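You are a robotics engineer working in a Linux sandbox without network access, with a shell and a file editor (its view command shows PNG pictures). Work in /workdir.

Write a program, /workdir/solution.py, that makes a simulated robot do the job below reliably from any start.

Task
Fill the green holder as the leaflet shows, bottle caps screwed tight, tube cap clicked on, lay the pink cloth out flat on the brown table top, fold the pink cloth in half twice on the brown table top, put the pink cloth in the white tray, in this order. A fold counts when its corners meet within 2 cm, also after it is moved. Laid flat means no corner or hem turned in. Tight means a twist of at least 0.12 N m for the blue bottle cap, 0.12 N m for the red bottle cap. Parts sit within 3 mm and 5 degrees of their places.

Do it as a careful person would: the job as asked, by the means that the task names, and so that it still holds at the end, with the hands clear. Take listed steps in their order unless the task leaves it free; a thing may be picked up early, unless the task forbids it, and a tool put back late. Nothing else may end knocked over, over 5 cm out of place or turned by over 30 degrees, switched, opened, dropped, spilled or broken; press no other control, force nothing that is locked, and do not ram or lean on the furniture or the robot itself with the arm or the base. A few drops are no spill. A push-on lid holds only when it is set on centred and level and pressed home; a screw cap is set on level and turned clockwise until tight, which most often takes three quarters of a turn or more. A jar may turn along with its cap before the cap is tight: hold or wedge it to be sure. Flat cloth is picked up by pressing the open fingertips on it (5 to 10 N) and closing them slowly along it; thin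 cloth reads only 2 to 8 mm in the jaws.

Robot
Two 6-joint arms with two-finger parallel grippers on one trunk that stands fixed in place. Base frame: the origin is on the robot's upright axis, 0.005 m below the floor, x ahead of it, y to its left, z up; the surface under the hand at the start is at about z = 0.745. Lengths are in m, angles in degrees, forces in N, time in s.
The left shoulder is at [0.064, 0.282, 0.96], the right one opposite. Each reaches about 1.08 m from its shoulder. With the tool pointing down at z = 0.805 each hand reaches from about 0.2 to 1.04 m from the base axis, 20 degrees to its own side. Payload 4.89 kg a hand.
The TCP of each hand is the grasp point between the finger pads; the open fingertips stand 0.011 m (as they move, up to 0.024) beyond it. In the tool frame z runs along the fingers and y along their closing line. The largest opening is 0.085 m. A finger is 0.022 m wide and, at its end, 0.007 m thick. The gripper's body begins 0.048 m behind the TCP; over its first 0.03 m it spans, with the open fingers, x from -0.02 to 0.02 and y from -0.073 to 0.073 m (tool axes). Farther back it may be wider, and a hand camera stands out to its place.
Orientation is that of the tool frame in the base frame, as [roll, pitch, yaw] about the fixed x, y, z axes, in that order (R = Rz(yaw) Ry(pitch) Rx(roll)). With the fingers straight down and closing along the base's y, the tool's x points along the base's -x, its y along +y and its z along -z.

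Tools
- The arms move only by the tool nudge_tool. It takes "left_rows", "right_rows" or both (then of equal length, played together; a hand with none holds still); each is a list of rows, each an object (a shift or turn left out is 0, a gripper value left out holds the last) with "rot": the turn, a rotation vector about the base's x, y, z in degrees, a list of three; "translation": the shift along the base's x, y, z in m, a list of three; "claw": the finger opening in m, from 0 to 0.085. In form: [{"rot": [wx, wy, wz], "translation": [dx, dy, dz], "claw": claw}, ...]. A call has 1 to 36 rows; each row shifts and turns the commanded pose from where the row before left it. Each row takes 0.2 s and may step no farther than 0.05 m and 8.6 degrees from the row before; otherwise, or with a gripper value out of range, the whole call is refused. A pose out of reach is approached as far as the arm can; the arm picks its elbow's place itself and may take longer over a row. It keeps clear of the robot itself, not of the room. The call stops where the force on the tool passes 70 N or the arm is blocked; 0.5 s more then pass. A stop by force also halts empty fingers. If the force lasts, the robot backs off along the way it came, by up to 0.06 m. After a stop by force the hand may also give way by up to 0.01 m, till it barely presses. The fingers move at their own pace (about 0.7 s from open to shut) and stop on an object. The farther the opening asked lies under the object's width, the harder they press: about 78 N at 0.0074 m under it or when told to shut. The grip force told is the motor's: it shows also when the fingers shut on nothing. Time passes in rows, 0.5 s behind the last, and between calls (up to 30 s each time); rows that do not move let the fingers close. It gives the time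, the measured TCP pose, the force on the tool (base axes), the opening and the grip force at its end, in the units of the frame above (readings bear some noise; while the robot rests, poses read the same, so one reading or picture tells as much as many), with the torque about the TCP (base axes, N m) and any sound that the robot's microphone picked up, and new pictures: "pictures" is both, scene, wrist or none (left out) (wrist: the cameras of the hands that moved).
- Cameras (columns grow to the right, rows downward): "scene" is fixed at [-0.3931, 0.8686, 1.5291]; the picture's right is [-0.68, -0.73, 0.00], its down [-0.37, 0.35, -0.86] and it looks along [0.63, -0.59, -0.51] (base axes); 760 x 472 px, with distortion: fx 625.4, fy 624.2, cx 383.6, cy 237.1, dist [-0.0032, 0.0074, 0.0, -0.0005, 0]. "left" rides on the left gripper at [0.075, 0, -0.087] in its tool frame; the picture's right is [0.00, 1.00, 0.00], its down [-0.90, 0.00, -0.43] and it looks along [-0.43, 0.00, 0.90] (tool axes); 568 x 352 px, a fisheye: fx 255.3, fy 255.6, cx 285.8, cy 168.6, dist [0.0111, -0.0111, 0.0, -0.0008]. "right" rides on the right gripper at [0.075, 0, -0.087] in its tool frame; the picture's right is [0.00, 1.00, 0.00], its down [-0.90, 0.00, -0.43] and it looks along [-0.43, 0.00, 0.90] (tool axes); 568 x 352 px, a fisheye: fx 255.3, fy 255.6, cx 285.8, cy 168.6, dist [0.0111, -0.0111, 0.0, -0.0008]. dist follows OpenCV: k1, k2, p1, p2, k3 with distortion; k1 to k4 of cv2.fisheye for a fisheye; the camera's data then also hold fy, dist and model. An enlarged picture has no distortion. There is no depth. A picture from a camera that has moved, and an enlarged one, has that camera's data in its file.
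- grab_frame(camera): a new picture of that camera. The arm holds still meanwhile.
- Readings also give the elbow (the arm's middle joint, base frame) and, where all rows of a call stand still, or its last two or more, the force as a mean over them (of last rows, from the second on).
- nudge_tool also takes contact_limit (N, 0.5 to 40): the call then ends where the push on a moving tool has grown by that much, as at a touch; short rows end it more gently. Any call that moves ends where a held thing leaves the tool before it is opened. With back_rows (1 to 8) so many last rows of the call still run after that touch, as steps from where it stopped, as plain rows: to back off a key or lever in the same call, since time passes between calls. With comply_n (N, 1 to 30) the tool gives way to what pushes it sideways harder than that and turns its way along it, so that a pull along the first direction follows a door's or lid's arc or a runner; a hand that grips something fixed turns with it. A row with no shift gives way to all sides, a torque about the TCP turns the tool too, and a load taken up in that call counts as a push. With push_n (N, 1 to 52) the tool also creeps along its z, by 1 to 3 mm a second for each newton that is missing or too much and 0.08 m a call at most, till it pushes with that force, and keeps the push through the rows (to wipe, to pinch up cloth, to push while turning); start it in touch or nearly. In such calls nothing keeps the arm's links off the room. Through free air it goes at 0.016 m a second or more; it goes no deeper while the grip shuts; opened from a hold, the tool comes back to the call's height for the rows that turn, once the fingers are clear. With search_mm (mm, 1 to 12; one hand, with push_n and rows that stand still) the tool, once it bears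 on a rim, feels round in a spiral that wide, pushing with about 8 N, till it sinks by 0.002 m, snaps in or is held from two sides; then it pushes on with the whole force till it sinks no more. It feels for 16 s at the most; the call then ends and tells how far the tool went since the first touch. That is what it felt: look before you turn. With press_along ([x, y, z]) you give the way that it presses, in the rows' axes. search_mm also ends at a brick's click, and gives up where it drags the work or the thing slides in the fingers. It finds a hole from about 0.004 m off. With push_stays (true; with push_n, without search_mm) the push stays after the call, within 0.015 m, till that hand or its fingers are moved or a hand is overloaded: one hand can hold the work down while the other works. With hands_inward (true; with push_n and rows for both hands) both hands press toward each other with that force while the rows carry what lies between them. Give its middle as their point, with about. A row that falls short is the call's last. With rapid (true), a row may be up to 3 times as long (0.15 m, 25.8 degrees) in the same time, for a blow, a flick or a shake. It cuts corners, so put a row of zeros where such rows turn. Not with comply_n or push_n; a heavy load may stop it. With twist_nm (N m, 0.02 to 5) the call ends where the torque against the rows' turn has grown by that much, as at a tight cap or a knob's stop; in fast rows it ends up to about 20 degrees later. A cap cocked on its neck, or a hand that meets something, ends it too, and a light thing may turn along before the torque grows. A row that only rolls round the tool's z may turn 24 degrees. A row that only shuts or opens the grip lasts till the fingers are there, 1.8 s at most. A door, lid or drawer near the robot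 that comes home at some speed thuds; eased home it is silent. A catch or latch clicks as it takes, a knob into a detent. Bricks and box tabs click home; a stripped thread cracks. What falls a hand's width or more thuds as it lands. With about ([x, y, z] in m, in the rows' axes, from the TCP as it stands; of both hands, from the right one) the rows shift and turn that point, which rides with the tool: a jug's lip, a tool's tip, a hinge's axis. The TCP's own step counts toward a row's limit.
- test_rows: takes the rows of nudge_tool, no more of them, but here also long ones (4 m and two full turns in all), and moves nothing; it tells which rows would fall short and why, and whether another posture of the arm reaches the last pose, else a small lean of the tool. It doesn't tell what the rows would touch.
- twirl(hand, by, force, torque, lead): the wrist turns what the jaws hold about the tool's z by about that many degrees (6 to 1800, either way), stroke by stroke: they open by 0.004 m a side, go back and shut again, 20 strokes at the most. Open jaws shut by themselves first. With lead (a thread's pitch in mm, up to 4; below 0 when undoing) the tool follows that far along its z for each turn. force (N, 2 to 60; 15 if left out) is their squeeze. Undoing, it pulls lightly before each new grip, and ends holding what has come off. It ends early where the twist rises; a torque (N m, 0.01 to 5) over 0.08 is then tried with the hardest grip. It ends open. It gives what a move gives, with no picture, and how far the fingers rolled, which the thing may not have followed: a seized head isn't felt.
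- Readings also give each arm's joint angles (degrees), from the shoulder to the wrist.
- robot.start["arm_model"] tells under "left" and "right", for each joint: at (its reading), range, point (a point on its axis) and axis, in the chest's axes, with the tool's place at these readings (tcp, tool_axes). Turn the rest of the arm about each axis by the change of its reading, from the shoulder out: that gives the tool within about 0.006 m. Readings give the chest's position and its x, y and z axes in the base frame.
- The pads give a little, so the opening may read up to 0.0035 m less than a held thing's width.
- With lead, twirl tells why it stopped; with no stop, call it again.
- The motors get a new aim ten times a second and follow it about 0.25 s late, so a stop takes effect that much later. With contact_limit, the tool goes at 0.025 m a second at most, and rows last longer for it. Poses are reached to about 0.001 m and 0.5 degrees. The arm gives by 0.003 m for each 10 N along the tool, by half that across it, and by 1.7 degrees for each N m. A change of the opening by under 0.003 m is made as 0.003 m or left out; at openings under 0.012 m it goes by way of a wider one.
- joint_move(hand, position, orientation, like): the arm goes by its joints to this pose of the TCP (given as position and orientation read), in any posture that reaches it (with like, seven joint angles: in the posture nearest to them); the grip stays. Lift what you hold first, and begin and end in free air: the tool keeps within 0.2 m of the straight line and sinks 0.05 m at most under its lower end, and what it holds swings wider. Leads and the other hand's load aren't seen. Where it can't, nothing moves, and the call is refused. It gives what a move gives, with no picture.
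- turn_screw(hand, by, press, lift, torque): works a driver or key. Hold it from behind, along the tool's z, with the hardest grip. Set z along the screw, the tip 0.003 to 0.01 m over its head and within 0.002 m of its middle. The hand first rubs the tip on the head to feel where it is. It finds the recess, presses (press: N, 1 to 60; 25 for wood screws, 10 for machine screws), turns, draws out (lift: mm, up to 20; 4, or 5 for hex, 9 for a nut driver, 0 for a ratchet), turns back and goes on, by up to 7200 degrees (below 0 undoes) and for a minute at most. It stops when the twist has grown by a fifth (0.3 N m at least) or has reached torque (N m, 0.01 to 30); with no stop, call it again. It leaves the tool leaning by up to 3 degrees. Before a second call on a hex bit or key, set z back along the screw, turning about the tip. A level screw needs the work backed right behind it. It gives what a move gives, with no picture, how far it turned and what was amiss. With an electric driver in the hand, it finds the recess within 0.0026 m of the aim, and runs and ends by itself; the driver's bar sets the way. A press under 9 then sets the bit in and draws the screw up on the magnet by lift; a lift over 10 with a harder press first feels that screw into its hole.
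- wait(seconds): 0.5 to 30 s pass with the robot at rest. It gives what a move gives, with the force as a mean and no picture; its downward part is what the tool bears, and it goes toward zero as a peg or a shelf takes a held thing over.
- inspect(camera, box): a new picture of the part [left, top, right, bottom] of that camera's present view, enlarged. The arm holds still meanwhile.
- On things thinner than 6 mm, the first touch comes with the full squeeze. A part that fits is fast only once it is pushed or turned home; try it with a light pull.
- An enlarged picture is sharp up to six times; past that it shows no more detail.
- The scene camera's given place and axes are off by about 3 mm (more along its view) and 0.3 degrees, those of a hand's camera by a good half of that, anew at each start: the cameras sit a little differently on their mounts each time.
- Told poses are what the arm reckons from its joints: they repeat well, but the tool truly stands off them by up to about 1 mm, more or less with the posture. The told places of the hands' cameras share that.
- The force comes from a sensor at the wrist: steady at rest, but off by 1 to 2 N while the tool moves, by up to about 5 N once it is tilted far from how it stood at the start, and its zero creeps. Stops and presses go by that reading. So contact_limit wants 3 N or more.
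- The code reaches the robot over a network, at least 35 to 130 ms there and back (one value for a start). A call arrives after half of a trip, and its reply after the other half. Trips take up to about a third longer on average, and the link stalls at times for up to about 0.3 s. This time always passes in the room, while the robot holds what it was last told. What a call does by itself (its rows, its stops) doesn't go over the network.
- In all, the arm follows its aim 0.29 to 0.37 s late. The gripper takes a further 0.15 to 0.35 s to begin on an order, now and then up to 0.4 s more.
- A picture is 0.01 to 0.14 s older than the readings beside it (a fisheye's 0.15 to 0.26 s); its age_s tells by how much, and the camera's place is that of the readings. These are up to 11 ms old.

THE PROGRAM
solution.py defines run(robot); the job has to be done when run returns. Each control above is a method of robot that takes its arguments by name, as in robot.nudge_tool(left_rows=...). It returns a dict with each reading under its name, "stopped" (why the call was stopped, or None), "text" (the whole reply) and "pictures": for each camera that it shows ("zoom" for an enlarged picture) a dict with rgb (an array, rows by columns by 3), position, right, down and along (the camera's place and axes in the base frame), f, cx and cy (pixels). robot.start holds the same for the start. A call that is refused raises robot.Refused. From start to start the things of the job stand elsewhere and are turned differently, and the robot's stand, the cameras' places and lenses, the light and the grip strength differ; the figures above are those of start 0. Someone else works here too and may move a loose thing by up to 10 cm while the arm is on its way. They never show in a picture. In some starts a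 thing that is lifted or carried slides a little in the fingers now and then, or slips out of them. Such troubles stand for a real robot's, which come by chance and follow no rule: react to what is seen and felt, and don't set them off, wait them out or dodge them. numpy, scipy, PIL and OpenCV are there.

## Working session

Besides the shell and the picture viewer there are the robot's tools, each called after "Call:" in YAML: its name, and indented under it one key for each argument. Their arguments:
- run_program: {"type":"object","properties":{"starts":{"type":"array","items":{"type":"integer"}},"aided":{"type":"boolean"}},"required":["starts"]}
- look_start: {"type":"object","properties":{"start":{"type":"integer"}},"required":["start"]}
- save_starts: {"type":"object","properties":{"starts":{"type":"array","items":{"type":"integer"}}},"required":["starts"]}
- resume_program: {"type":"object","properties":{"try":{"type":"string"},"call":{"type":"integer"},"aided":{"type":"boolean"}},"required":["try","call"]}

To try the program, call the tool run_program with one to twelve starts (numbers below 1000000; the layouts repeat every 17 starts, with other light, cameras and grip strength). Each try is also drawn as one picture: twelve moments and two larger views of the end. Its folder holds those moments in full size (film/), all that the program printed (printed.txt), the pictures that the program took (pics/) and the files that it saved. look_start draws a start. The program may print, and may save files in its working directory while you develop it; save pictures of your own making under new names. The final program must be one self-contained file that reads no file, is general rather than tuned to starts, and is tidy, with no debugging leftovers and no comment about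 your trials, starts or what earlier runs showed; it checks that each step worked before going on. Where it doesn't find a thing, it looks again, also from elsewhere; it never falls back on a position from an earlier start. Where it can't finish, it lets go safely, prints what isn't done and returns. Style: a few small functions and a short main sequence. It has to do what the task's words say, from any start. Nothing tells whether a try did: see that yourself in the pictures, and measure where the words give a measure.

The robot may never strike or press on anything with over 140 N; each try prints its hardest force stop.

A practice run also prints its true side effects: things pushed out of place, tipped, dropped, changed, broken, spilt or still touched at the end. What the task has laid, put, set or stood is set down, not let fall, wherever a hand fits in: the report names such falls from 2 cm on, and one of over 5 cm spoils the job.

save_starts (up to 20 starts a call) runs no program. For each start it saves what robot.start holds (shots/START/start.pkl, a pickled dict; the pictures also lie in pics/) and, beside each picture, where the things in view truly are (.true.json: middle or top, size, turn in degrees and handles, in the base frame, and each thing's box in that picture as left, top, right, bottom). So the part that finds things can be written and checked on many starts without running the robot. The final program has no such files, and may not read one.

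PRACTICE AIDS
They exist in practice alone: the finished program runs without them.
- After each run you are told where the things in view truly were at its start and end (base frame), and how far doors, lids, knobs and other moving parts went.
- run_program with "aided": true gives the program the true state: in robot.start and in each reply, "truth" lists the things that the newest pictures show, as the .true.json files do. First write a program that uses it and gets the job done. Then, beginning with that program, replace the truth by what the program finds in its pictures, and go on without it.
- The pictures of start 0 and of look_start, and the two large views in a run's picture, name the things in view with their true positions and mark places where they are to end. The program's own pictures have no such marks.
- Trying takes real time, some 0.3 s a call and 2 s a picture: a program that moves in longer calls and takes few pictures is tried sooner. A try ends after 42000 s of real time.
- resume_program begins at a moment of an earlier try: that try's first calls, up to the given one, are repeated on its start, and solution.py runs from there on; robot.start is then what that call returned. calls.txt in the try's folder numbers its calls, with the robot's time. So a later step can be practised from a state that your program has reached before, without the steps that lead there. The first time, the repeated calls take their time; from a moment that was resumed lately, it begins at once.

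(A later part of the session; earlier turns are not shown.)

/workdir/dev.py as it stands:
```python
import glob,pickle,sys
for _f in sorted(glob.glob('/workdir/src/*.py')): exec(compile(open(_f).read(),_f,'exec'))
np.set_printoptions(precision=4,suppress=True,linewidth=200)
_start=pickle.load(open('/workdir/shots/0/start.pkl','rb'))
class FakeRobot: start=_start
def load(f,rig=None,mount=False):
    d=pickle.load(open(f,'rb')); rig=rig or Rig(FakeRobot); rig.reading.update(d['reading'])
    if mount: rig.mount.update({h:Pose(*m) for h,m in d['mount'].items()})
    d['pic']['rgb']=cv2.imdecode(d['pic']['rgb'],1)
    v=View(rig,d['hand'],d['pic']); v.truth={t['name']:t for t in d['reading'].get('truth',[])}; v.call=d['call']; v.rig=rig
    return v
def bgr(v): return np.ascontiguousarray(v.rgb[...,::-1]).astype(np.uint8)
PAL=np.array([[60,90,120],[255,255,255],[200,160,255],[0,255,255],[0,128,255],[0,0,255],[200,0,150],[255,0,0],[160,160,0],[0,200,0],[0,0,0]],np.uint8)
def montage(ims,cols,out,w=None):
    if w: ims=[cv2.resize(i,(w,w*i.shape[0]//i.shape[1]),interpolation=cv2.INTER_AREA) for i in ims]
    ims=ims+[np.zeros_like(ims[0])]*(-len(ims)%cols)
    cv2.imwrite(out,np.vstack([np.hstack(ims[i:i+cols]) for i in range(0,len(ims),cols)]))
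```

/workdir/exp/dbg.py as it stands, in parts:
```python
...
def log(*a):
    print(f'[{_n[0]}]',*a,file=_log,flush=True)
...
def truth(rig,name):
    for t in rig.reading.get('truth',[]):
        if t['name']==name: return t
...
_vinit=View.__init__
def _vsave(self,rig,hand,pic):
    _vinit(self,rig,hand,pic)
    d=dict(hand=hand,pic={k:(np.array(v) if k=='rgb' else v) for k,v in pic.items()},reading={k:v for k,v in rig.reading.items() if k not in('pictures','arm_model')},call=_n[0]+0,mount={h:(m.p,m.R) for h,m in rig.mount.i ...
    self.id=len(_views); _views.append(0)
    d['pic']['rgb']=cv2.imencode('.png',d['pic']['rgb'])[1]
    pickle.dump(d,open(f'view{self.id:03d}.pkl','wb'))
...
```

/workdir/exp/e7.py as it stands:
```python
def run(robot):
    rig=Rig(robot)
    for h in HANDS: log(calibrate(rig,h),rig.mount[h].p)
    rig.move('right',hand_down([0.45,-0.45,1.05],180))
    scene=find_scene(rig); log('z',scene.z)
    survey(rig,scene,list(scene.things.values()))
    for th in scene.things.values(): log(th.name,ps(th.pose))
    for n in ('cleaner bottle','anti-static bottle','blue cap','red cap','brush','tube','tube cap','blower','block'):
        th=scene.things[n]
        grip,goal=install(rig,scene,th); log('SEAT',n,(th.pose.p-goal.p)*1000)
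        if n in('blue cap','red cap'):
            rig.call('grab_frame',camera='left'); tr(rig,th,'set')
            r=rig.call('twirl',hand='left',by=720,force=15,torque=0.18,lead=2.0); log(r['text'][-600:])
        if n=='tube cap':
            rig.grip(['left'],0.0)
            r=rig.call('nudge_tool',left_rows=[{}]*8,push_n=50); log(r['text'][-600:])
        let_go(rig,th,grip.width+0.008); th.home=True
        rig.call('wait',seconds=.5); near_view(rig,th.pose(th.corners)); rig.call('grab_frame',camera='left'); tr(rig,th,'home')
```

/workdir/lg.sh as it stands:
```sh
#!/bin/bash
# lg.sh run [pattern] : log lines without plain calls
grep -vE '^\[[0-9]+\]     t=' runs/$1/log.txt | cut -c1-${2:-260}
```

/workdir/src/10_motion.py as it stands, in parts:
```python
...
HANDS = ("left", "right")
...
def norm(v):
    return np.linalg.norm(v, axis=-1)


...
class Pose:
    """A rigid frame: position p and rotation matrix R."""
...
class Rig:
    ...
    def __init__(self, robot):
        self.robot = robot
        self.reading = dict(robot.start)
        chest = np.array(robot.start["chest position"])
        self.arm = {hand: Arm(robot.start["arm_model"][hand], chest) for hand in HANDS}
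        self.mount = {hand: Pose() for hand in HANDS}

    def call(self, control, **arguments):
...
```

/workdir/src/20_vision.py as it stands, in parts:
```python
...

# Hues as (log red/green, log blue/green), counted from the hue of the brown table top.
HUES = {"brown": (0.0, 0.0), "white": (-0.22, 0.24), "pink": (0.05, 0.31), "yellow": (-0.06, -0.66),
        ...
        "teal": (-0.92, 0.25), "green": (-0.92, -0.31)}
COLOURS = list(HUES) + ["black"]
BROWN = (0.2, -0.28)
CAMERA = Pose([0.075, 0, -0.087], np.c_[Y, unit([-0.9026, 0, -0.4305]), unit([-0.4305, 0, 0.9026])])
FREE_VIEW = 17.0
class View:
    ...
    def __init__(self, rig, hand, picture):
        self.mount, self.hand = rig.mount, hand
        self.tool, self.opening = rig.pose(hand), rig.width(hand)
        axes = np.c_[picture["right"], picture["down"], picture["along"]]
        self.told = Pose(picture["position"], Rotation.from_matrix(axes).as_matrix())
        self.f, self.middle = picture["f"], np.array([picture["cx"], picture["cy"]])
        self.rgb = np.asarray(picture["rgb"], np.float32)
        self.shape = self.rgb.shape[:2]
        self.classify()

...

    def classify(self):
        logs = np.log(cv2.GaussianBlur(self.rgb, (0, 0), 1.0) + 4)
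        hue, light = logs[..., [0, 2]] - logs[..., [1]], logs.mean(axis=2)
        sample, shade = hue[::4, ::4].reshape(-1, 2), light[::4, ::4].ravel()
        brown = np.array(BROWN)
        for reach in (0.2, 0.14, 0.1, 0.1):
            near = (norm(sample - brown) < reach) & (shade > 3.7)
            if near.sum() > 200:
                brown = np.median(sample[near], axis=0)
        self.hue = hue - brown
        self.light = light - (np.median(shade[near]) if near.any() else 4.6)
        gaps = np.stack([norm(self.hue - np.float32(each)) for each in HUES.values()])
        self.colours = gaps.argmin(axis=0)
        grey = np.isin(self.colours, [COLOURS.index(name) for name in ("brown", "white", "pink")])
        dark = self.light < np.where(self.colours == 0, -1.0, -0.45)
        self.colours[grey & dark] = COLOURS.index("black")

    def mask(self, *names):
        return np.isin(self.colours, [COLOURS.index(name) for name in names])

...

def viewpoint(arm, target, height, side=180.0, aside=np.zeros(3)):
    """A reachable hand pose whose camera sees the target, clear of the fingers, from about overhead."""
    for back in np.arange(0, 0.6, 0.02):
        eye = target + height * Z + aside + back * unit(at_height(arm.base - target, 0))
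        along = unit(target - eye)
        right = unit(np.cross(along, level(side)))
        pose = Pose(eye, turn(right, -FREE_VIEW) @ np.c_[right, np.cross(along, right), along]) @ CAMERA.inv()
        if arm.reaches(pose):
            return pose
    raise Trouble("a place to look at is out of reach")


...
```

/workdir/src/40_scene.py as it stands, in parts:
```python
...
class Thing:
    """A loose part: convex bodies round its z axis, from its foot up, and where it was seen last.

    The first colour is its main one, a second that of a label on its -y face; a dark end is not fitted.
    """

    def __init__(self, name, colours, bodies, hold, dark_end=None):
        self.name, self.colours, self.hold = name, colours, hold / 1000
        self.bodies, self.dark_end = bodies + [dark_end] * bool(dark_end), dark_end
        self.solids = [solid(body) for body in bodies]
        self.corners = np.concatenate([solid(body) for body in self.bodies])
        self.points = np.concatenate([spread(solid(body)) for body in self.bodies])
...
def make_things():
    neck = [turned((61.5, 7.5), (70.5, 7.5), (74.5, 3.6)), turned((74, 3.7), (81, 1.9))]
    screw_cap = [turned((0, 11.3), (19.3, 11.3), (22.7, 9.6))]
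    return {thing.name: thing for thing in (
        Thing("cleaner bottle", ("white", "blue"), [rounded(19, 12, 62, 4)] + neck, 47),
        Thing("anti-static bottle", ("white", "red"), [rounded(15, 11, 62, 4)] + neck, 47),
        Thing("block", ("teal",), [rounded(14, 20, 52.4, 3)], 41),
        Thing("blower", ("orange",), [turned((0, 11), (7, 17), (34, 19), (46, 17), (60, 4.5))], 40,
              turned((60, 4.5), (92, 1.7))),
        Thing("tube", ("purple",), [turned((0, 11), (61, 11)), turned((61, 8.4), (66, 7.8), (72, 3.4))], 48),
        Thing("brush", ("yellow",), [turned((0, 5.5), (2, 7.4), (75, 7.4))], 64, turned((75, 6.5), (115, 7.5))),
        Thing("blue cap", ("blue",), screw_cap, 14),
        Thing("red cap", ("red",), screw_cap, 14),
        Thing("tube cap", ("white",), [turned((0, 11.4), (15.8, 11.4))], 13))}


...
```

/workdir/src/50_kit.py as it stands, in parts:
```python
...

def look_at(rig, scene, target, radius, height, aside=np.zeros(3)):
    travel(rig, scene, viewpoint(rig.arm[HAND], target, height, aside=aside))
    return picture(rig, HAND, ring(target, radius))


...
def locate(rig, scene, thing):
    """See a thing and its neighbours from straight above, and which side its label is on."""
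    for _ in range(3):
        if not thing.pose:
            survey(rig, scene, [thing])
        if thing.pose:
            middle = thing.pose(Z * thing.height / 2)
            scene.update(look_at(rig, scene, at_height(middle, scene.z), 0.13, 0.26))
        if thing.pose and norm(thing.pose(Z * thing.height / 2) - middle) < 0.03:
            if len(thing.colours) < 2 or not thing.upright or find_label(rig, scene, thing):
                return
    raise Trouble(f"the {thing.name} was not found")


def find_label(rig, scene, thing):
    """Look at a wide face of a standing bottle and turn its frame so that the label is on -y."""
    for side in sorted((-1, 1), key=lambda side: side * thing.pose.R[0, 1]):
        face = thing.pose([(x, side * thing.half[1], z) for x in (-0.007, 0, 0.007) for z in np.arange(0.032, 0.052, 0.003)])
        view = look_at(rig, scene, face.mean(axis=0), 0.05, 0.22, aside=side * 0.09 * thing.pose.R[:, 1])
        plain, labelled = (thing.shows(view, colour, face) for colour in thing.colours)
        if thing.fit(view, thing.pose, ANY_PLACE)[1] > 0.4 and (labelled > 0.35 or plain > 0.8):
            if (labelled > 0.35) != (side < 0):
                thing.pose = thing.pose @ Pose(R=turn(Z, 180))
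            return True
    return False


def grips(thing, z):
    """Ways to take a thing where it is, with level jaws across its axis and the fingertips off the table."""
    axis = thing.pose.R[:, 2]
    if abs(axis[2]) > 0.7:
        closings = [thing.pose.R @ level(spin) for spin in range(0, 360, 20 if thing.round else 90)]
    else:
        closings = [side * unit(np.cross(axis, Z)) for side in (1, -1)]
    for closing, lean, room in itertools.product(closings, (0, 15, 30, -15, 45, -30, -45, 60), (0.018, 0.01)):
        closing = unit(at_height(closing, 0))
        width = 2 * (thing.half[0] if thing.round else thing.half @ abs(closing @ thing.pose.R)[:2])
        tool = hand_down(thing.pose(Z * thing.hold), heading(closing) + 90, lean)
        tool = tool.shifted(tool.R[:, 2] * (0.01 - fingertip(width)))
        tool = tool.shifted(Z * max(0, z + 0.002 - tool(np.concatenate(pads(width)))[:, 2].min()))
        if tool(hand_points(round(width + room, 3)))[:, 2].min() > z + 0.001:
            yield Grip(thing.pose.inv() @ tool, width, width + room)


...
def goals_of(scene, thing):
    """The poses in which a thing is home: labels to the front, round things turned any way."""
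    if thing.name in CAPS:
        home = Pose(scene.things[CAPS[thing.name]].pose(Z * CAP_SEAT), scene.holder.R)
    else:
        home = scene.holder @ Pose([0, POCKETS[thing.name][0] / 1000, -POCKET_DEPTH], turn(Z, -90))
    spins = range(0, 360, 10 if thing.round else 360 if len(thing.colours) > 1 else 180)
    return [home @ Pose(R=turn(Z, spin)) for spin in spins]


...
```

View /workdir/v/a.png

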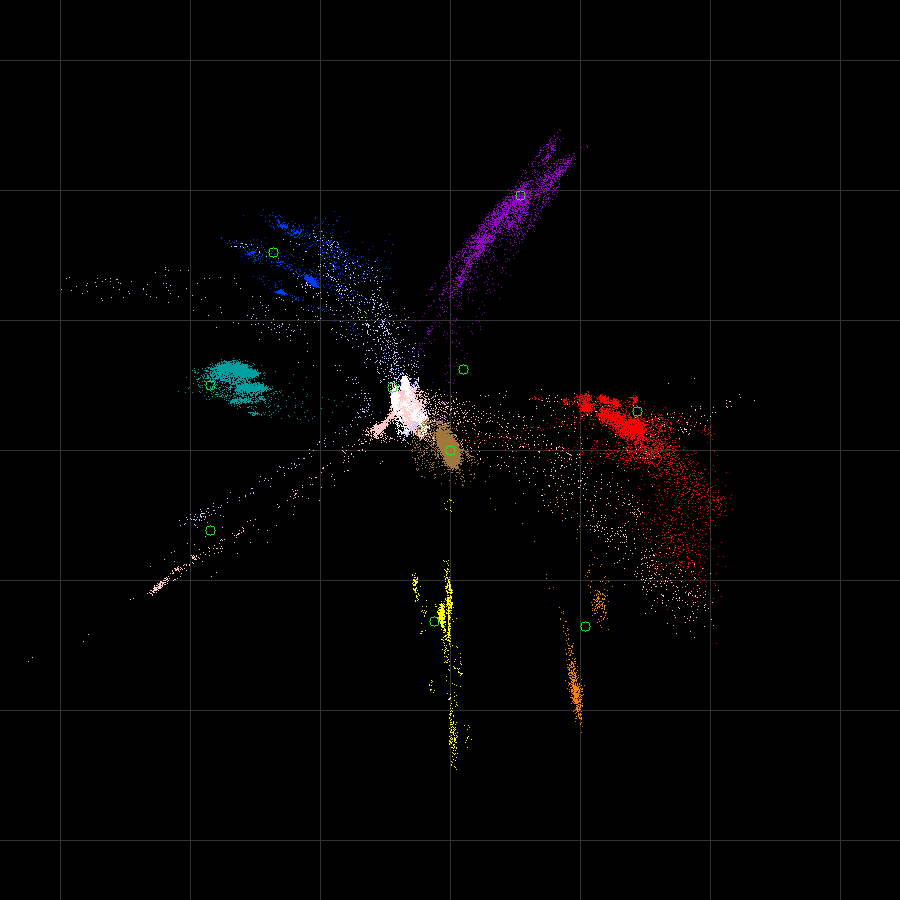

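```bash
cd /workdir && python3 - <<'E'
p='/workdir/src/20_vision.py'; s=open(p).read()
old=s[s.index('# Hues as'):s.index('COLOURS = ')]
new='''# Hues as (log red/green, log blue/green), counted from the hue of the brown table top; shade deepens them.
HUES = {"brown": [(0, 0)], "white": [(-0.22, 0.24), (-0.11, 0.12), (-0.28, 0.08)], "pink": [(0.05, 0.31), (0.2, 0.25)],
        "yellow": [(-0.06, -0.55), (0, -1.1)], "orange": [(0.48, -0.62), (0.5, -1.0)],
        "red": [(0.62, 0.12), (0.85, -0.15), (0.92, -0.55)], "purple": [(0.08, 0.7), (0.33, 1.05)],
        "blue": [(-0.52, 0.65), (-0.7, 0.85)], "teal": [(-0.83, 0.28)], "green": [(-0.55, -0.05), (-0.95, -0.3)]}
'''
s=s.replace(old,new)
s=s.replace("BROWN = (0.2, -0.28)\n","")
old=s[s.index('    def classify'):s.index('    def mask')]
new='''    def classify(self, browns):
        logs = np.log(cv2.GaussianBlur(self.rgb, (0, 0), 1.0) + 4)
        tones = np.dstack([logs[..., [0, 2]] - logs[..., [1]], logs.mean(axis=2)])
        some, brown = tones[::4, ::4].reshape(-1, 3), browns.get(self.hand, np.array([0.2, -0.28, 4.5]))
        for reach in (0.1, 0.08) if self.hand in browns else (0.2, 0.14, 0.1, 0.08):
            near = (norm(some[:, :2] - brown[:2]) < reach) & (some[:, 2] > 3.7)
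            if near.mean() > 0.06:
                brown = np.median(some[near], axis=0)
        if near.mean() > 0.35:
            browns[self.hand] = brown
        self.hue, self.light = np.float32(tones - brown)[..., :2], tones[..., 2] - brown[2]
        gaps = [np.min([norm(self.hue - np.float32(hue)) for hue in hues], axis=0) for hues in HUES.values()]
        self.colours = np.argmin(gaps, axis=0)
        dark = self.light < np.where(self.mask("white"), -0.55, -1.0)
        self.colours[dark & self.mask("brown", "white", "pink")] = COLOURS.index("black")

'''
s=s.replace(old,new).replace("self.classify()","self.classify(rig.browns)")
s=s.replace('''def viewpoint(arm, target, height, side=180.0, aside=np.zeros(3)):''','''def viewpoint(arm, target, height, side=180.0):''').replace("eye = target + height * Z + aside + back","eye = target + height * Z + back")
open(p,'w').write(s)
p='/workdir/src/10_motion.py'; s=open(p).read()
s=s.replace("        self.mount = {hand: Pose() for hand in HANDS}\n","        self.mount, self.browns = {hand: Pose() for hand in HANDS}, {}\n"); open(p,'w').write(s)
p='/workdir/src/40_scene.py'; s=open(p).read()
s=s.replace('''    The first colour is its main one, a second that of a label on its -y face; a dark end is not fitted.''','''    It is held at the height hold (mm). A dark end is not fitted; it only tells which way the thing lies.''')
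s=s.replace('("white", "blue")','("white", "blue", "teal")').replace('("white", "red")','("white", "red", "orange")')
open(p,'w').write(s)
p='/workdir/src/50_kit.py'; s=open(p).read()
old=s[s.index('def find_label'):s.index('def grips')]
s=s.replace(old,'')
s=s.replace('''            if len(thing.colours) < 2 or not thing.upright or find_label(rig, scene, thing):
                return
''','''            return
''').replace('''from straight above, and which side its label is on."""''','''from straight above."""''')
s=s.replace("def look_at(rig, scene, target, radius, height, aside=np.zeros(3)):","def look_at(rig, scene, target, radius, height):").replace("target, height, aside=aside))","target, height))")
s=s.replace("range(0, 360, 10 if thing.round else 360 if len(thing.colours) > 1 else 180)","range(0, 360, 10 if thing.round else 180)").replace("home: labels to the front, round things turned any way.","home: a box either way round, a round thing turned any way.")
open(p,'w').write(s)
p='/workdir/exp/dbg.py'; s=open(p).read()
s=s.replace("def _vsave(self,rig,hand,pic):\n","def _vsave(self,rig,hand,pic):\n    browns=dict(rig.browns)\n").replace("call=_n[0]+0,","call=_n[0]+0,browns=browns,"); open(p,'w').write(s)
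p='/workdir/dev.py'; s=open(p).read()
s=s.replace("    d['pic']['rgb']=cv2.imdecode","    rig.browns=dict(d.get('browns',{}))\n    d['pic']['rgb']=cv2.imdecode"); open(p,'w').write(s)
E
./b.sh exp/k0.py exp/e7.py
```

```text
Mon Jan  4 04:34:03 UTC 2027
```

Call:
run_program:
  starts: [0]
  aided: true

```text
start 0: the program crashed; ended at 331 s after 137 calls; force stops 0; side effects: wk swabs is still touched; picture: runs/013_start0/film.png
truly, at the start (base frame, m): cleaner dropper bottle middle [0.561, 0.352, 0.786], turned 115.0 degrees; anti-static dropper bottle middle [0.578, 0.288, 0.786], turned 144.0 degrees; yellow dusting brush middle [0.502, 0.246, 0.752], turned 94.0 degrees; purple swab tube middle [0.445, 0.389, 0.781], turned -179.0 degrees; orange dust blower middle [0.478, 0.055, 0.791], turned 39.0 degrees; teal polishing block middle [0.612, 0.113, 0.771], turned -70.0 degrees; blue bottle cap middle [0.64, 0.057, 0.757], turned 42.0 degrees; red bottle cap middle [0.622, 0.224, 0.757], turned -147.0 degrees; white tube cap middle [0.551, 0.164, 0.753], turned -112.0 degrees; pink cloth middle [0.674, -0.115, 0.762], its own corners [[0.675, -0.05, 0.746], [0.745, -0.127, 0.746], [0.755, -0.22, 0.746], [0.593, -0.125, 0.746]], 31% lying open; brown table top top [0.764, -0.073, 0.745], turned -85.0 degrees; tray top [0.644, -0.415, 0.749], turned -85.0 degrees; white tray middle [0.644, -0.415, 0.755], turned -85.0 degrees; wiping kit leaflet middle [0.933, 0.184, 0.878], turned -72.0 degrees
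truly, at the end (base frame, m): cleaner dropper bottle middle [0.668, 0.334, 0.79], turned 95.0 degrees; anti-static dropper bottle middle [0.672, 0.287, 0.79], turned 93.0 degrees; yellow dusting brush middle [0.675, 0.26, 0.807], turned 97.0 degrees; purple swab tube middle [0.678, 0.221, 0.786], turned 89.0 degrees; orange dust blower middle [0.478, 0.055, 0.791], turned 39.0 degrees; teal polishing block middle [0.612, 0.113, 0.771], turned -70.0 degrees; blue bottle cap middle [0.668, 0.334, 0.823], turned -9.0 degrees; red bottle cap middle [0.672, 0.287, 0.823], turned 125.0 degrees; white tube cap middle [0.551, 0.164, 0.753], turned -112.0 degrees; pink cloth middle [0.674, -0.115, 0.762], its own corners [[0.675, -0.05, 0.746], [0.745, -0.127, 0.746], [0.755, -0.22, 0.746], [0.593, -0.125, 0.746]], 31% lying open; brown table top top [0.764, -0.073, 0.745], turned -85.0 degrees; tray top [0.644, -0.415, 0.749], turned -85.0 degrees; wiping kit leaflet middle [0.933, 0.184, 0.878], turned -72.0 degrees; white tray middle [0.644, -0.415, 0.755], turned -85.0 degrees
Traceback (most recent call last):
  File "solution.py", line 997, in run
    grip,goal=install(rig,scene,th); log('SEAT',n,(th.pose.p-goal.p)*1000)
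              ~~~~~~~^^^^^^^^^^^^^^
  File "solution.py", line 850, in install
    lower_home(rig, thing, goal, 0.008)
    ~~~~~~~~~~^^^^^^^^^^^^^^^^^^^^^^^^^
  File "solution.py", line 836, in lower_home
    raise Trouble(f"the {thing.name} does not go in")
<run_path>.Trouble: the tube does not go in
```

```bash
cd /workdir && ./lg.sh 013_start0 | tail -n +24
```

```text
[27] SEAT cleaner bottle [ 0.7797 -0.1727  0.9785]
[32] TRUE home cleaner bottle ([0.669, 0.332, 0.79], 95.0, 0, [0.749, 0.83]) mine (array([0.6698, 0.3315, 0.7912]), '[669.8, 331.5, 750.7] z[0.0, 0.001, 1.0] yaw95.0')
[34] PLAN anti-static bottle [578.9, 287.7, 745.4] z[0.0, 0.0, 1.0] yaw144.1 w0.022 o0.040 take [578.9, 287.7, 806.8] z[0.0, 0.0, -1.0] yaw144.1 0.0402 put [673.0, 285.9, 811.2] z[0.0, 0.0, -1.0] yaw94.9 0.0155 0.6s
[36]   FIT anti-static bottle v 12 1.00 d [ 0.3 -0.9  0. ] [ 0.  0. -0.]
[44]   FIT anti-static bottle v 13 0.72 d [-0.   0.2  0.4] [ 0.3  0.  -0. ]
[44]   FIT holder v 13 0.72 d [ 0.1  0.  -0.2]
[46] SEAT anti-static bottle [-0.407  -0.5039  0.4506]
[51] TRUE home anti-static bottle ([0.672, 0.287, 0.79], 95.0, 0, [0.749, 0.83]) mine (array([0.6727, 0.2853, 0.7905]), '[672.7, 285.4, 750.0] z[0.002, -0.001, 1.0] yaw94.6')
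[53] PLAN blue cap [640.7, 57.2, 745.4] z[0.0, 0.0, 1.0] yaw4.4 w0.023 o0.041 take [640.7, 57.2, 773.8] z[0.0, 0.0, -1.0] yaw134.4 0.0190 put [669.8, 331.6, 841.1] z[0.0, 0.0, -1.0] yaw94.9 0.0080 3.6s
[55]   FIT blue cap v 16 0.95 d [ 0.9 -1.1  0. ] [ 0.   0.  -0.1]
[63]   FIT blue cap v 17 0.95 d [0.1 0.4 0.8] [-0.8 -0.1 -0. ]
[63]   FIT cleaner bottle v 17 0.71 d [ 0.2 -4.7  0.7] [0. 0. 0.]
[65]   FIT blue cap v 18 0.95 d [0.2 0.2 0.3] [-0.8 -0.  -0. ]
[65]   FIT cleaner bottle v 18 0.74 d [ 0.1  0.8 -0.2] [0. 0. 0.]
[68] SEAT blue cap [-0.6281  1.242   1.4039]
[69] TRUE set blue cap ([0.669, 0.33, 0.83], -10.0, 2, [0.818, 0.842]) mine (array([0.6696, 0.3288, 0.8259]), '[669.6, 328.9, 814.6] z[0.003, -0.013, 1.0] yaw-35.3')
[70] _force: 0.1
left_joint angles: [-3.2, 28.9, 0.0, 100.8, 128.9, 92.0, -88.2]
left_elbow: [0.2649, 0.4251, 1.3319]
right_position: [0.4502, -0.45, 1.0497]
right_orientation: [179.8, -0.1, -179.9]
right_wrist_force: [0.2, -0.2, -0.2]
right_mean force: [0.15, -0.14, -0.3]
right_wrist_torque: [0.02, 0.02, 0.0]
right_gripper_width: 0.0853
right_grip_force: 0.0
right_joint angles: [-24.5, -15.9, 0.0, 117.1, 101.1, 89.8, -24.6]
right_elbow: [-0.0431, -0.3647, 1.3689]
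chest position: [-0.0, -0.0001, 0.9599]
chest axes: [[1.0, 0.0, 0.0], [0.0, 1.0, 0.0], [0.0, 0.0, 1.0]]
fingers rolled: 720.0
strokes: 5
[75] TRUE home blue cap ([0.668, 0.334, 0.823], -9.0, 0, [0.812, 0.835]) mine (array([0.6696, 0.3288, 0.8259]), '[669.6, 328.9, 814.6] z[0.003, -0.013, 1.0] yaw-35.3')
[77] PLAN red cap [622.7, 224.6, 745.4] z[0.0, 0.0, 1.0] yaw36.1 w0.023 o0.041 take [622.7, 224.6, 773.8] z[0.0, 0.0, -1.0] yaw-173.9 0.0129 put [672.8, 285.3, 840.4] z[0.0, 0.0, -1.0] yaw94.9 0.0080 4.2s
[79]   FIT red cap v 21 1.00 d [ 0.8 -0.7  0. ] [ 0.  0. -1.]
[87]   FIT red cap v 22 0.81 d [ 0.3 -0.5  0.1] [-0.1  0.   0. ]
[87]   FIT anti-static bottle v 22 1.00 d [ 0.3 -0.1  0.4] [0. 0. 0.]
[89] SEAT red cap [0.1284 0.6581 5.567 ]
[90] TRUE set red cap ([0.672, 0.288, 0.829], 123.0, 0, [0.817, 0.841]) mine (array([0.6733, 0.2859, 0.8293]), '[673.2, 285.9, 818.0] z[0.002, 0.003, 1.0] yaw-55.0')
[91] grip_force: 0.0
left_joint angles: [-0.1, 29.4, 0.0, 99.2, 128.0, 89.8, -85.3]
left_elbow: [0.2691, 0.413, 1.3301]
right_position: [0.4502, -0.45, 1.0497]
right_orientation: [179.8, -0.1, -179.9]
right_wrist_force: [0.3, 0.0, 0.3]
right_mean force: [0.2, 0.17, 0.08]
right_wrist_torque: [-0.01, 0.04, 0.01]
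right_gripper_width: 0.0853
right_grip_force: 0.0
right_joint angles: [-24.5, -15.9, 0.0, 117.1, 101.1, 89.8, -24.6]
right_elbow: [-0.0431, -0.3647, 1.3689]
chest position: [-0.0, -0.0001, 0.9599]
chest axes: [[1.0, 0.0, 0.0], [0.0, 1.0, 0.0], [0.0, 0.0, 1.0]]
fingers rolled: 720.0
strokes: 5
[96] TRUE home red cap ([0.672, 0.287, 0.823], 125.0, 0, [0.812, 0.835]) mine (array([0.6733, 0.2859, 0.8293]), '[673.2, 285.9, 818.0] z[0.002, 0.003, 1.0] yaw-55.0')
[98] PLAN brush [499.0, 303.6, 752.9] z[0.068, -0.998, 0.0] yaw3.9 w0.015 o0.033 take [504.1, 229.4, 770.9] z[-0.048, 0.705, -0.707] yaw93.9 0.0246 put [677.5, 234.0, 824.0] z[-0.061, 0.704, -0.707] yaw-85.1 0.0172 0.9s
[100]   FIT brush v 25 0.57 d [-0.7 -1.3  0. ] [-0.  -0.  -0.3]
[108]   FIT brush v 26 0.99 d [ 0.2  0.9 -0.4] [9.3 0.8 0. ]
[108]   FIT holder v 26 0.77 d [-0.9  1.3 -0. ]
[110]   FIT brush v 27 1.00 d [-0.1 -0.   0.3] [2.7 0.3 0. ]
[110]   FIT holder v 27 0.75 d [ 0.1 -0.2 -0.1]
[113] SEAT brush [ 0.8286 -3.6196  2.0155]
[118] TRUE home brush ([0.675, 0.26, 0.807], 97.0, 9, [0.749, 0.865]) mine (array([0.6768, 0.2479, 0.809 ]), '[676.0, 249.6, 751.5] z[0.015, -0.028, 0.999] yaw-173.2')
[120] PLAN tube [445.8, 389.6, 745.4] z[0.0, 0.0, 1.0] yaw-3.8 w0.022 o0.040 take [449.5, 390.0, 807.3] z[-0.257, -0.028, -0.966] yaw-173.8 0.2660 put [678.0, 219.6, 811.4] z[-0.022, 0.258, -0.966] yaw94.9 0.0117 12.8s
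[122]   FIT tube v 30 0.98 d [0.5 0.1 0. ] [ 0.   0.  -0.2]
[130]   FIT tube v 31 0.84 d [ 0.5 -3.4  9.9] [-10.2  -1.   -0. ]
[130]   FIT holder v 31 0.56 d [ 1.  -1.   0.3]
[132]   FIT tube v 32 0.76 d [-0.   0.   2.5] [-0.3 -0.  -0. ]
[132]   FIT holder v 32 0.44 d [-0.2  3.2  0.7]
[134]   FIT tube v 33 0.86 d [-0.2  0.   2.5] [ 0.4  0.1 -0. ]
[134]   FIT holder v 33 0.45 d [ 0.3 -0.6  2.1]
```

```bash
cd /workdir && grep -E '^\[(66|67|68|70|88|89|91|105|106|107|111|112|113|114|115|127|128|129|135|136|137)\]     t=' runs/013_start0/log.txt | cut -c1-420; python3 - <<'E'
from dev import *
vs=[load(f'runs/013_start0/view{i:03d}.pkl') for i in (17,19,25,26,27,28,30,31)]
montage([bgr(v) for v in vs],4,'v/a.png',450)
for v in vs[3:6]: print(v.truth.get('yellow dusting brush'))
print(vs[-1].truth.get('purple swab tube'))
E
```

```text
[66]     t=95.3 w=101 nudge  l:[0.6703, 0.3261, 0.8659] [179.7, -2.0, 94.8] F[0.7, 0.4, 0.3] T[-0.06, 0.11, 0.0] w0.0229 g30.1 
[67]     t=97.7 w=104 nudge {'contact_limit': 8} l:[0.6707, 0.3267, 0.8505] [179.7, -2.2, 94.3] F[0.3, 0.5, 0.2] T[-0.08, 0.05, 0.01] w0.0229 g30.2 ["stopped in row 9 (left hand): the force on the tool changed by as much as was asked; the commanded pose now lies on the row's line, as far along as th"]
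[68]     t=102.7 w=111 nudge {'push_n': 12, 'search_mm': 4, 'press_along': [0, 0, -1]} l:[0.6694, 0.3274, 0.8419] [179.9, -2.6, 94.3] F[0.2, 0.2, 1.4] T[-0.07, 0.01, 0.01] w0.0223 g27.0 ['the left tool went since the first touch: [-0.0013, 0.0009, -0.0079]', 'stopped in row 3 (left hand): it sank and bears again, or is held from two sides; the commanded pose is now the measured one']
[70]     t=154.8 w=169 twirl {'hand': 'left', 'by': 720, 'force': 15, 'torque': 0.18, 'lead': 2.0} l:[0.6699, 0.3288, 0.8388] [-179.3, -2.0, 95.0] F[0.5, 0.2, 0.0] T[-0.05, 0.06, 0.0] w0.0328 g0.1 ['fingers rolled: 720.0', 'strokes: 5']
[88]     t=182.8 w=199 nudge  l:[0.673, 0.2852, 0.8678] [-179.9, 0.1, 95.0] F[0.8, 0.4, 0.3] T[-0.07, 0.1, -0.02] w0.0229 g29.4 
[89]     t=185.5 w=201 nudge {'contact_limit': 8} l:[0.673, 0.2865, 0.8471] [-179.9, 0.1, 95.0] F[0.5, 0.4, 1.3] T[-0.05, 0.0, 0.0] w0.0229 g29.4 ["stopped in row 10 (left hand): the force on the tool changed by as much as was asked; the commanded pose now lies on the row's line, as far along as t"]
[91]     t=237.8 w=250 twirl {'hand': 'left', 'by': 720, 'force': 15, 'torque': 0.18, 'lead': 2.0} l:[0.6724, 0.2862, 0.8423] [-179.4, 0.1, 94.8] F[0.4, 0.7, 0.7] T[-0.11, 0.04, 0.0] w0.0345 g0.0 ['fingers rolled: 720.0', 'strokes: 5']
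[105]     t=256.8 w=269 nudge  l:[0.5029, 0.2285, 0.7707] [-180.0, -44.9, 93.7] F[2.5, 0.3, -0.8] T[0.02, 0.23, 0.26] w0.0336 g0.1 
[106]     t=258.3 w=270 nudge  l:[0.5029, 0.2284, 0.7707] [179.4, -45.2, 94.1] F[2.8, 0.1, -1.0] T[0.06, 0.26, 0.29] w0.0159 g40.5 
[107]     t=264.4 w=277 nudge  l:[0.6783, 0.2344, 0.8526] [-179.9, 44.9, -85.0] F[2.0, 0.5, -1.5] T[0.04, 0.19, 0.22] w0.0159 g39.2 
[111]     t=267.6 w=282 nudge  l:[0.6752, 0.2505, 0.8545] [179.7, 32.9, -84.8] F[1.8, -0.3, -0.3] T[0.02, 0.2, 0.13] w0.0159 g40.0 
[112]     t=270.2 w=285 nudge {'contact_limit': 8} l:[0.6757, 0.2495, 0.8343] [-179.9, 32.7, -84.7] F[2.1, -1.1, -0.3] T[0.04, 0.17, 0.1] w0.0159 g39.5 ["stopped in row 10 (left hand): the force on the tool changed by as much as was asked; the commanded pose now lies on the row's line, as far along as t"]
[113]     t=276.9 w=294 nudge {'push_n': 12, 'search_mm': 4, 'press_along': [0, 0, -1]} l:[0.6773, 0.2447, 0.8279] [179.3, 34.4, -83.2] F[2.4, -0.5, 0.8] T[0.04, 0.13, 0.13] w0.0159 g40.6 ['the left tool went since the first touch: [0.0017, -0.005, -0.0063]', 'stopped in row 3 (left hand): it sank and bears again, or is held from two sides; the commanded pose is now the measured one']
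[114]     t=279.0 w=295 nudge  l:[0.6773, 0.2447, 0.828] [179.3, 34.4, -83.2] F[2.0, 0.1, -0.2] T[-0.01, 0.21, 0.16] w0.0223 g0.1 
[115]     t=280.9 w=297 nudge  l:[0.6831, 0.2061, 0.885] [179.3, 34.4, -83.2] F[1.4, -0.8, -0.6] T[0.12, 0.16, 0.08] w0.0223 g0.1 
[127]     t=309.2 w=330 nudge  l:[0.4506, 0.3902, 0.8069] [179.9, -15.0, -174.1] F[-0.4, -0.1, 0.9] T[0.01, -0.09, -0.01] w0.0403 g0.1 
[128]     t=311.3 w=332 nudge  l:[0.4507, 0.3903, 0.8069] [179.9, -15.0, -174.1] F[-0.1, -0.2, 1.2] T[0.02, -0.04, -0.02] w0.022 g29.0 
[129]     t=316.4 w=337 nudge  l:[0.6769, 0.2187, 0.8402] [179.9, -14.9, 95.0] F[0.5, 0.8, 0.4] T[-0.15, 0.05, 0.01] w0.022 g29.1 
[135]     t=321.5 w=344 nudge  l:[0.6795, 0.2137, 0.8309] [179.7, -25.6, 94.9] F[-2.4, -6.1, 20.1] T[-0.13, 0.29, 0.11] w0.022 g29.1 
[136]     t=322.7 w=346 nudge {'contact_limit': 8} l:[0.6794, 0.2156, 0.8297] [180.0, -25.7, 94.8] F[1.4, 0.1, 0.2] T[-0.06, 0.17, 0.06] w0.022 g29.5 ["stopped in row 3 (left hand): the force on the tool changed by as much as was asked; the commanded pose now lies on the row's line, as far along as th"]
[137]     t=331.0 w=354 nudge {'push_n': 12, 'search_mm': 4, 'press_along': [0, 0, -1]} l:[0.6799, 0.2117, 0.8084] [-179.0, -24.9, 94.5] F[2.1, 0.8, 1.1] T[-0.12, 0.18, 0.09] w0.022 g28.1 ['the left tool went since the first touch: [0.0004, -0.0049, -0.0212]', 'stopped in row 3 (left hand): it sank and bears again, or is held from two sides; the commanded pose is now the measured one']
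{'name': 'yellow dusting brush', 'centre': [0.676, 0.254, 0.834], 'size': [0.014, 0.016, 0.115], 'yaw': 95.0, 'tilt': 0, 'foot_top_z': [0.777, 0.892]}
{'name': 'yellow dusting brush', 'centre': [0.673, 0.263, 0.834], 'size': [0.014, 0.016, 0.115], 'yaw': 95.0, 'tilt': 9, 'foot_top_z': [0.776, 0.892]}
{'name': 'yellow dusting brush', 'centre': [0.675, 0.26, 0.807], 'size': [0.014, 0.016, 0.115], 'yaw': 97.0, 'tilt': 9, 'foot_top_z': [0.749, 0.865]}
{'name': 'purple swab tube', 'centre': [0.676, 0.225, 0.814], 'size': [0.022, 0.022, 0.072], 'yaw': 90.0, 'tilt': 0, 'foot_top_z': [0.778, 0.85]}
```

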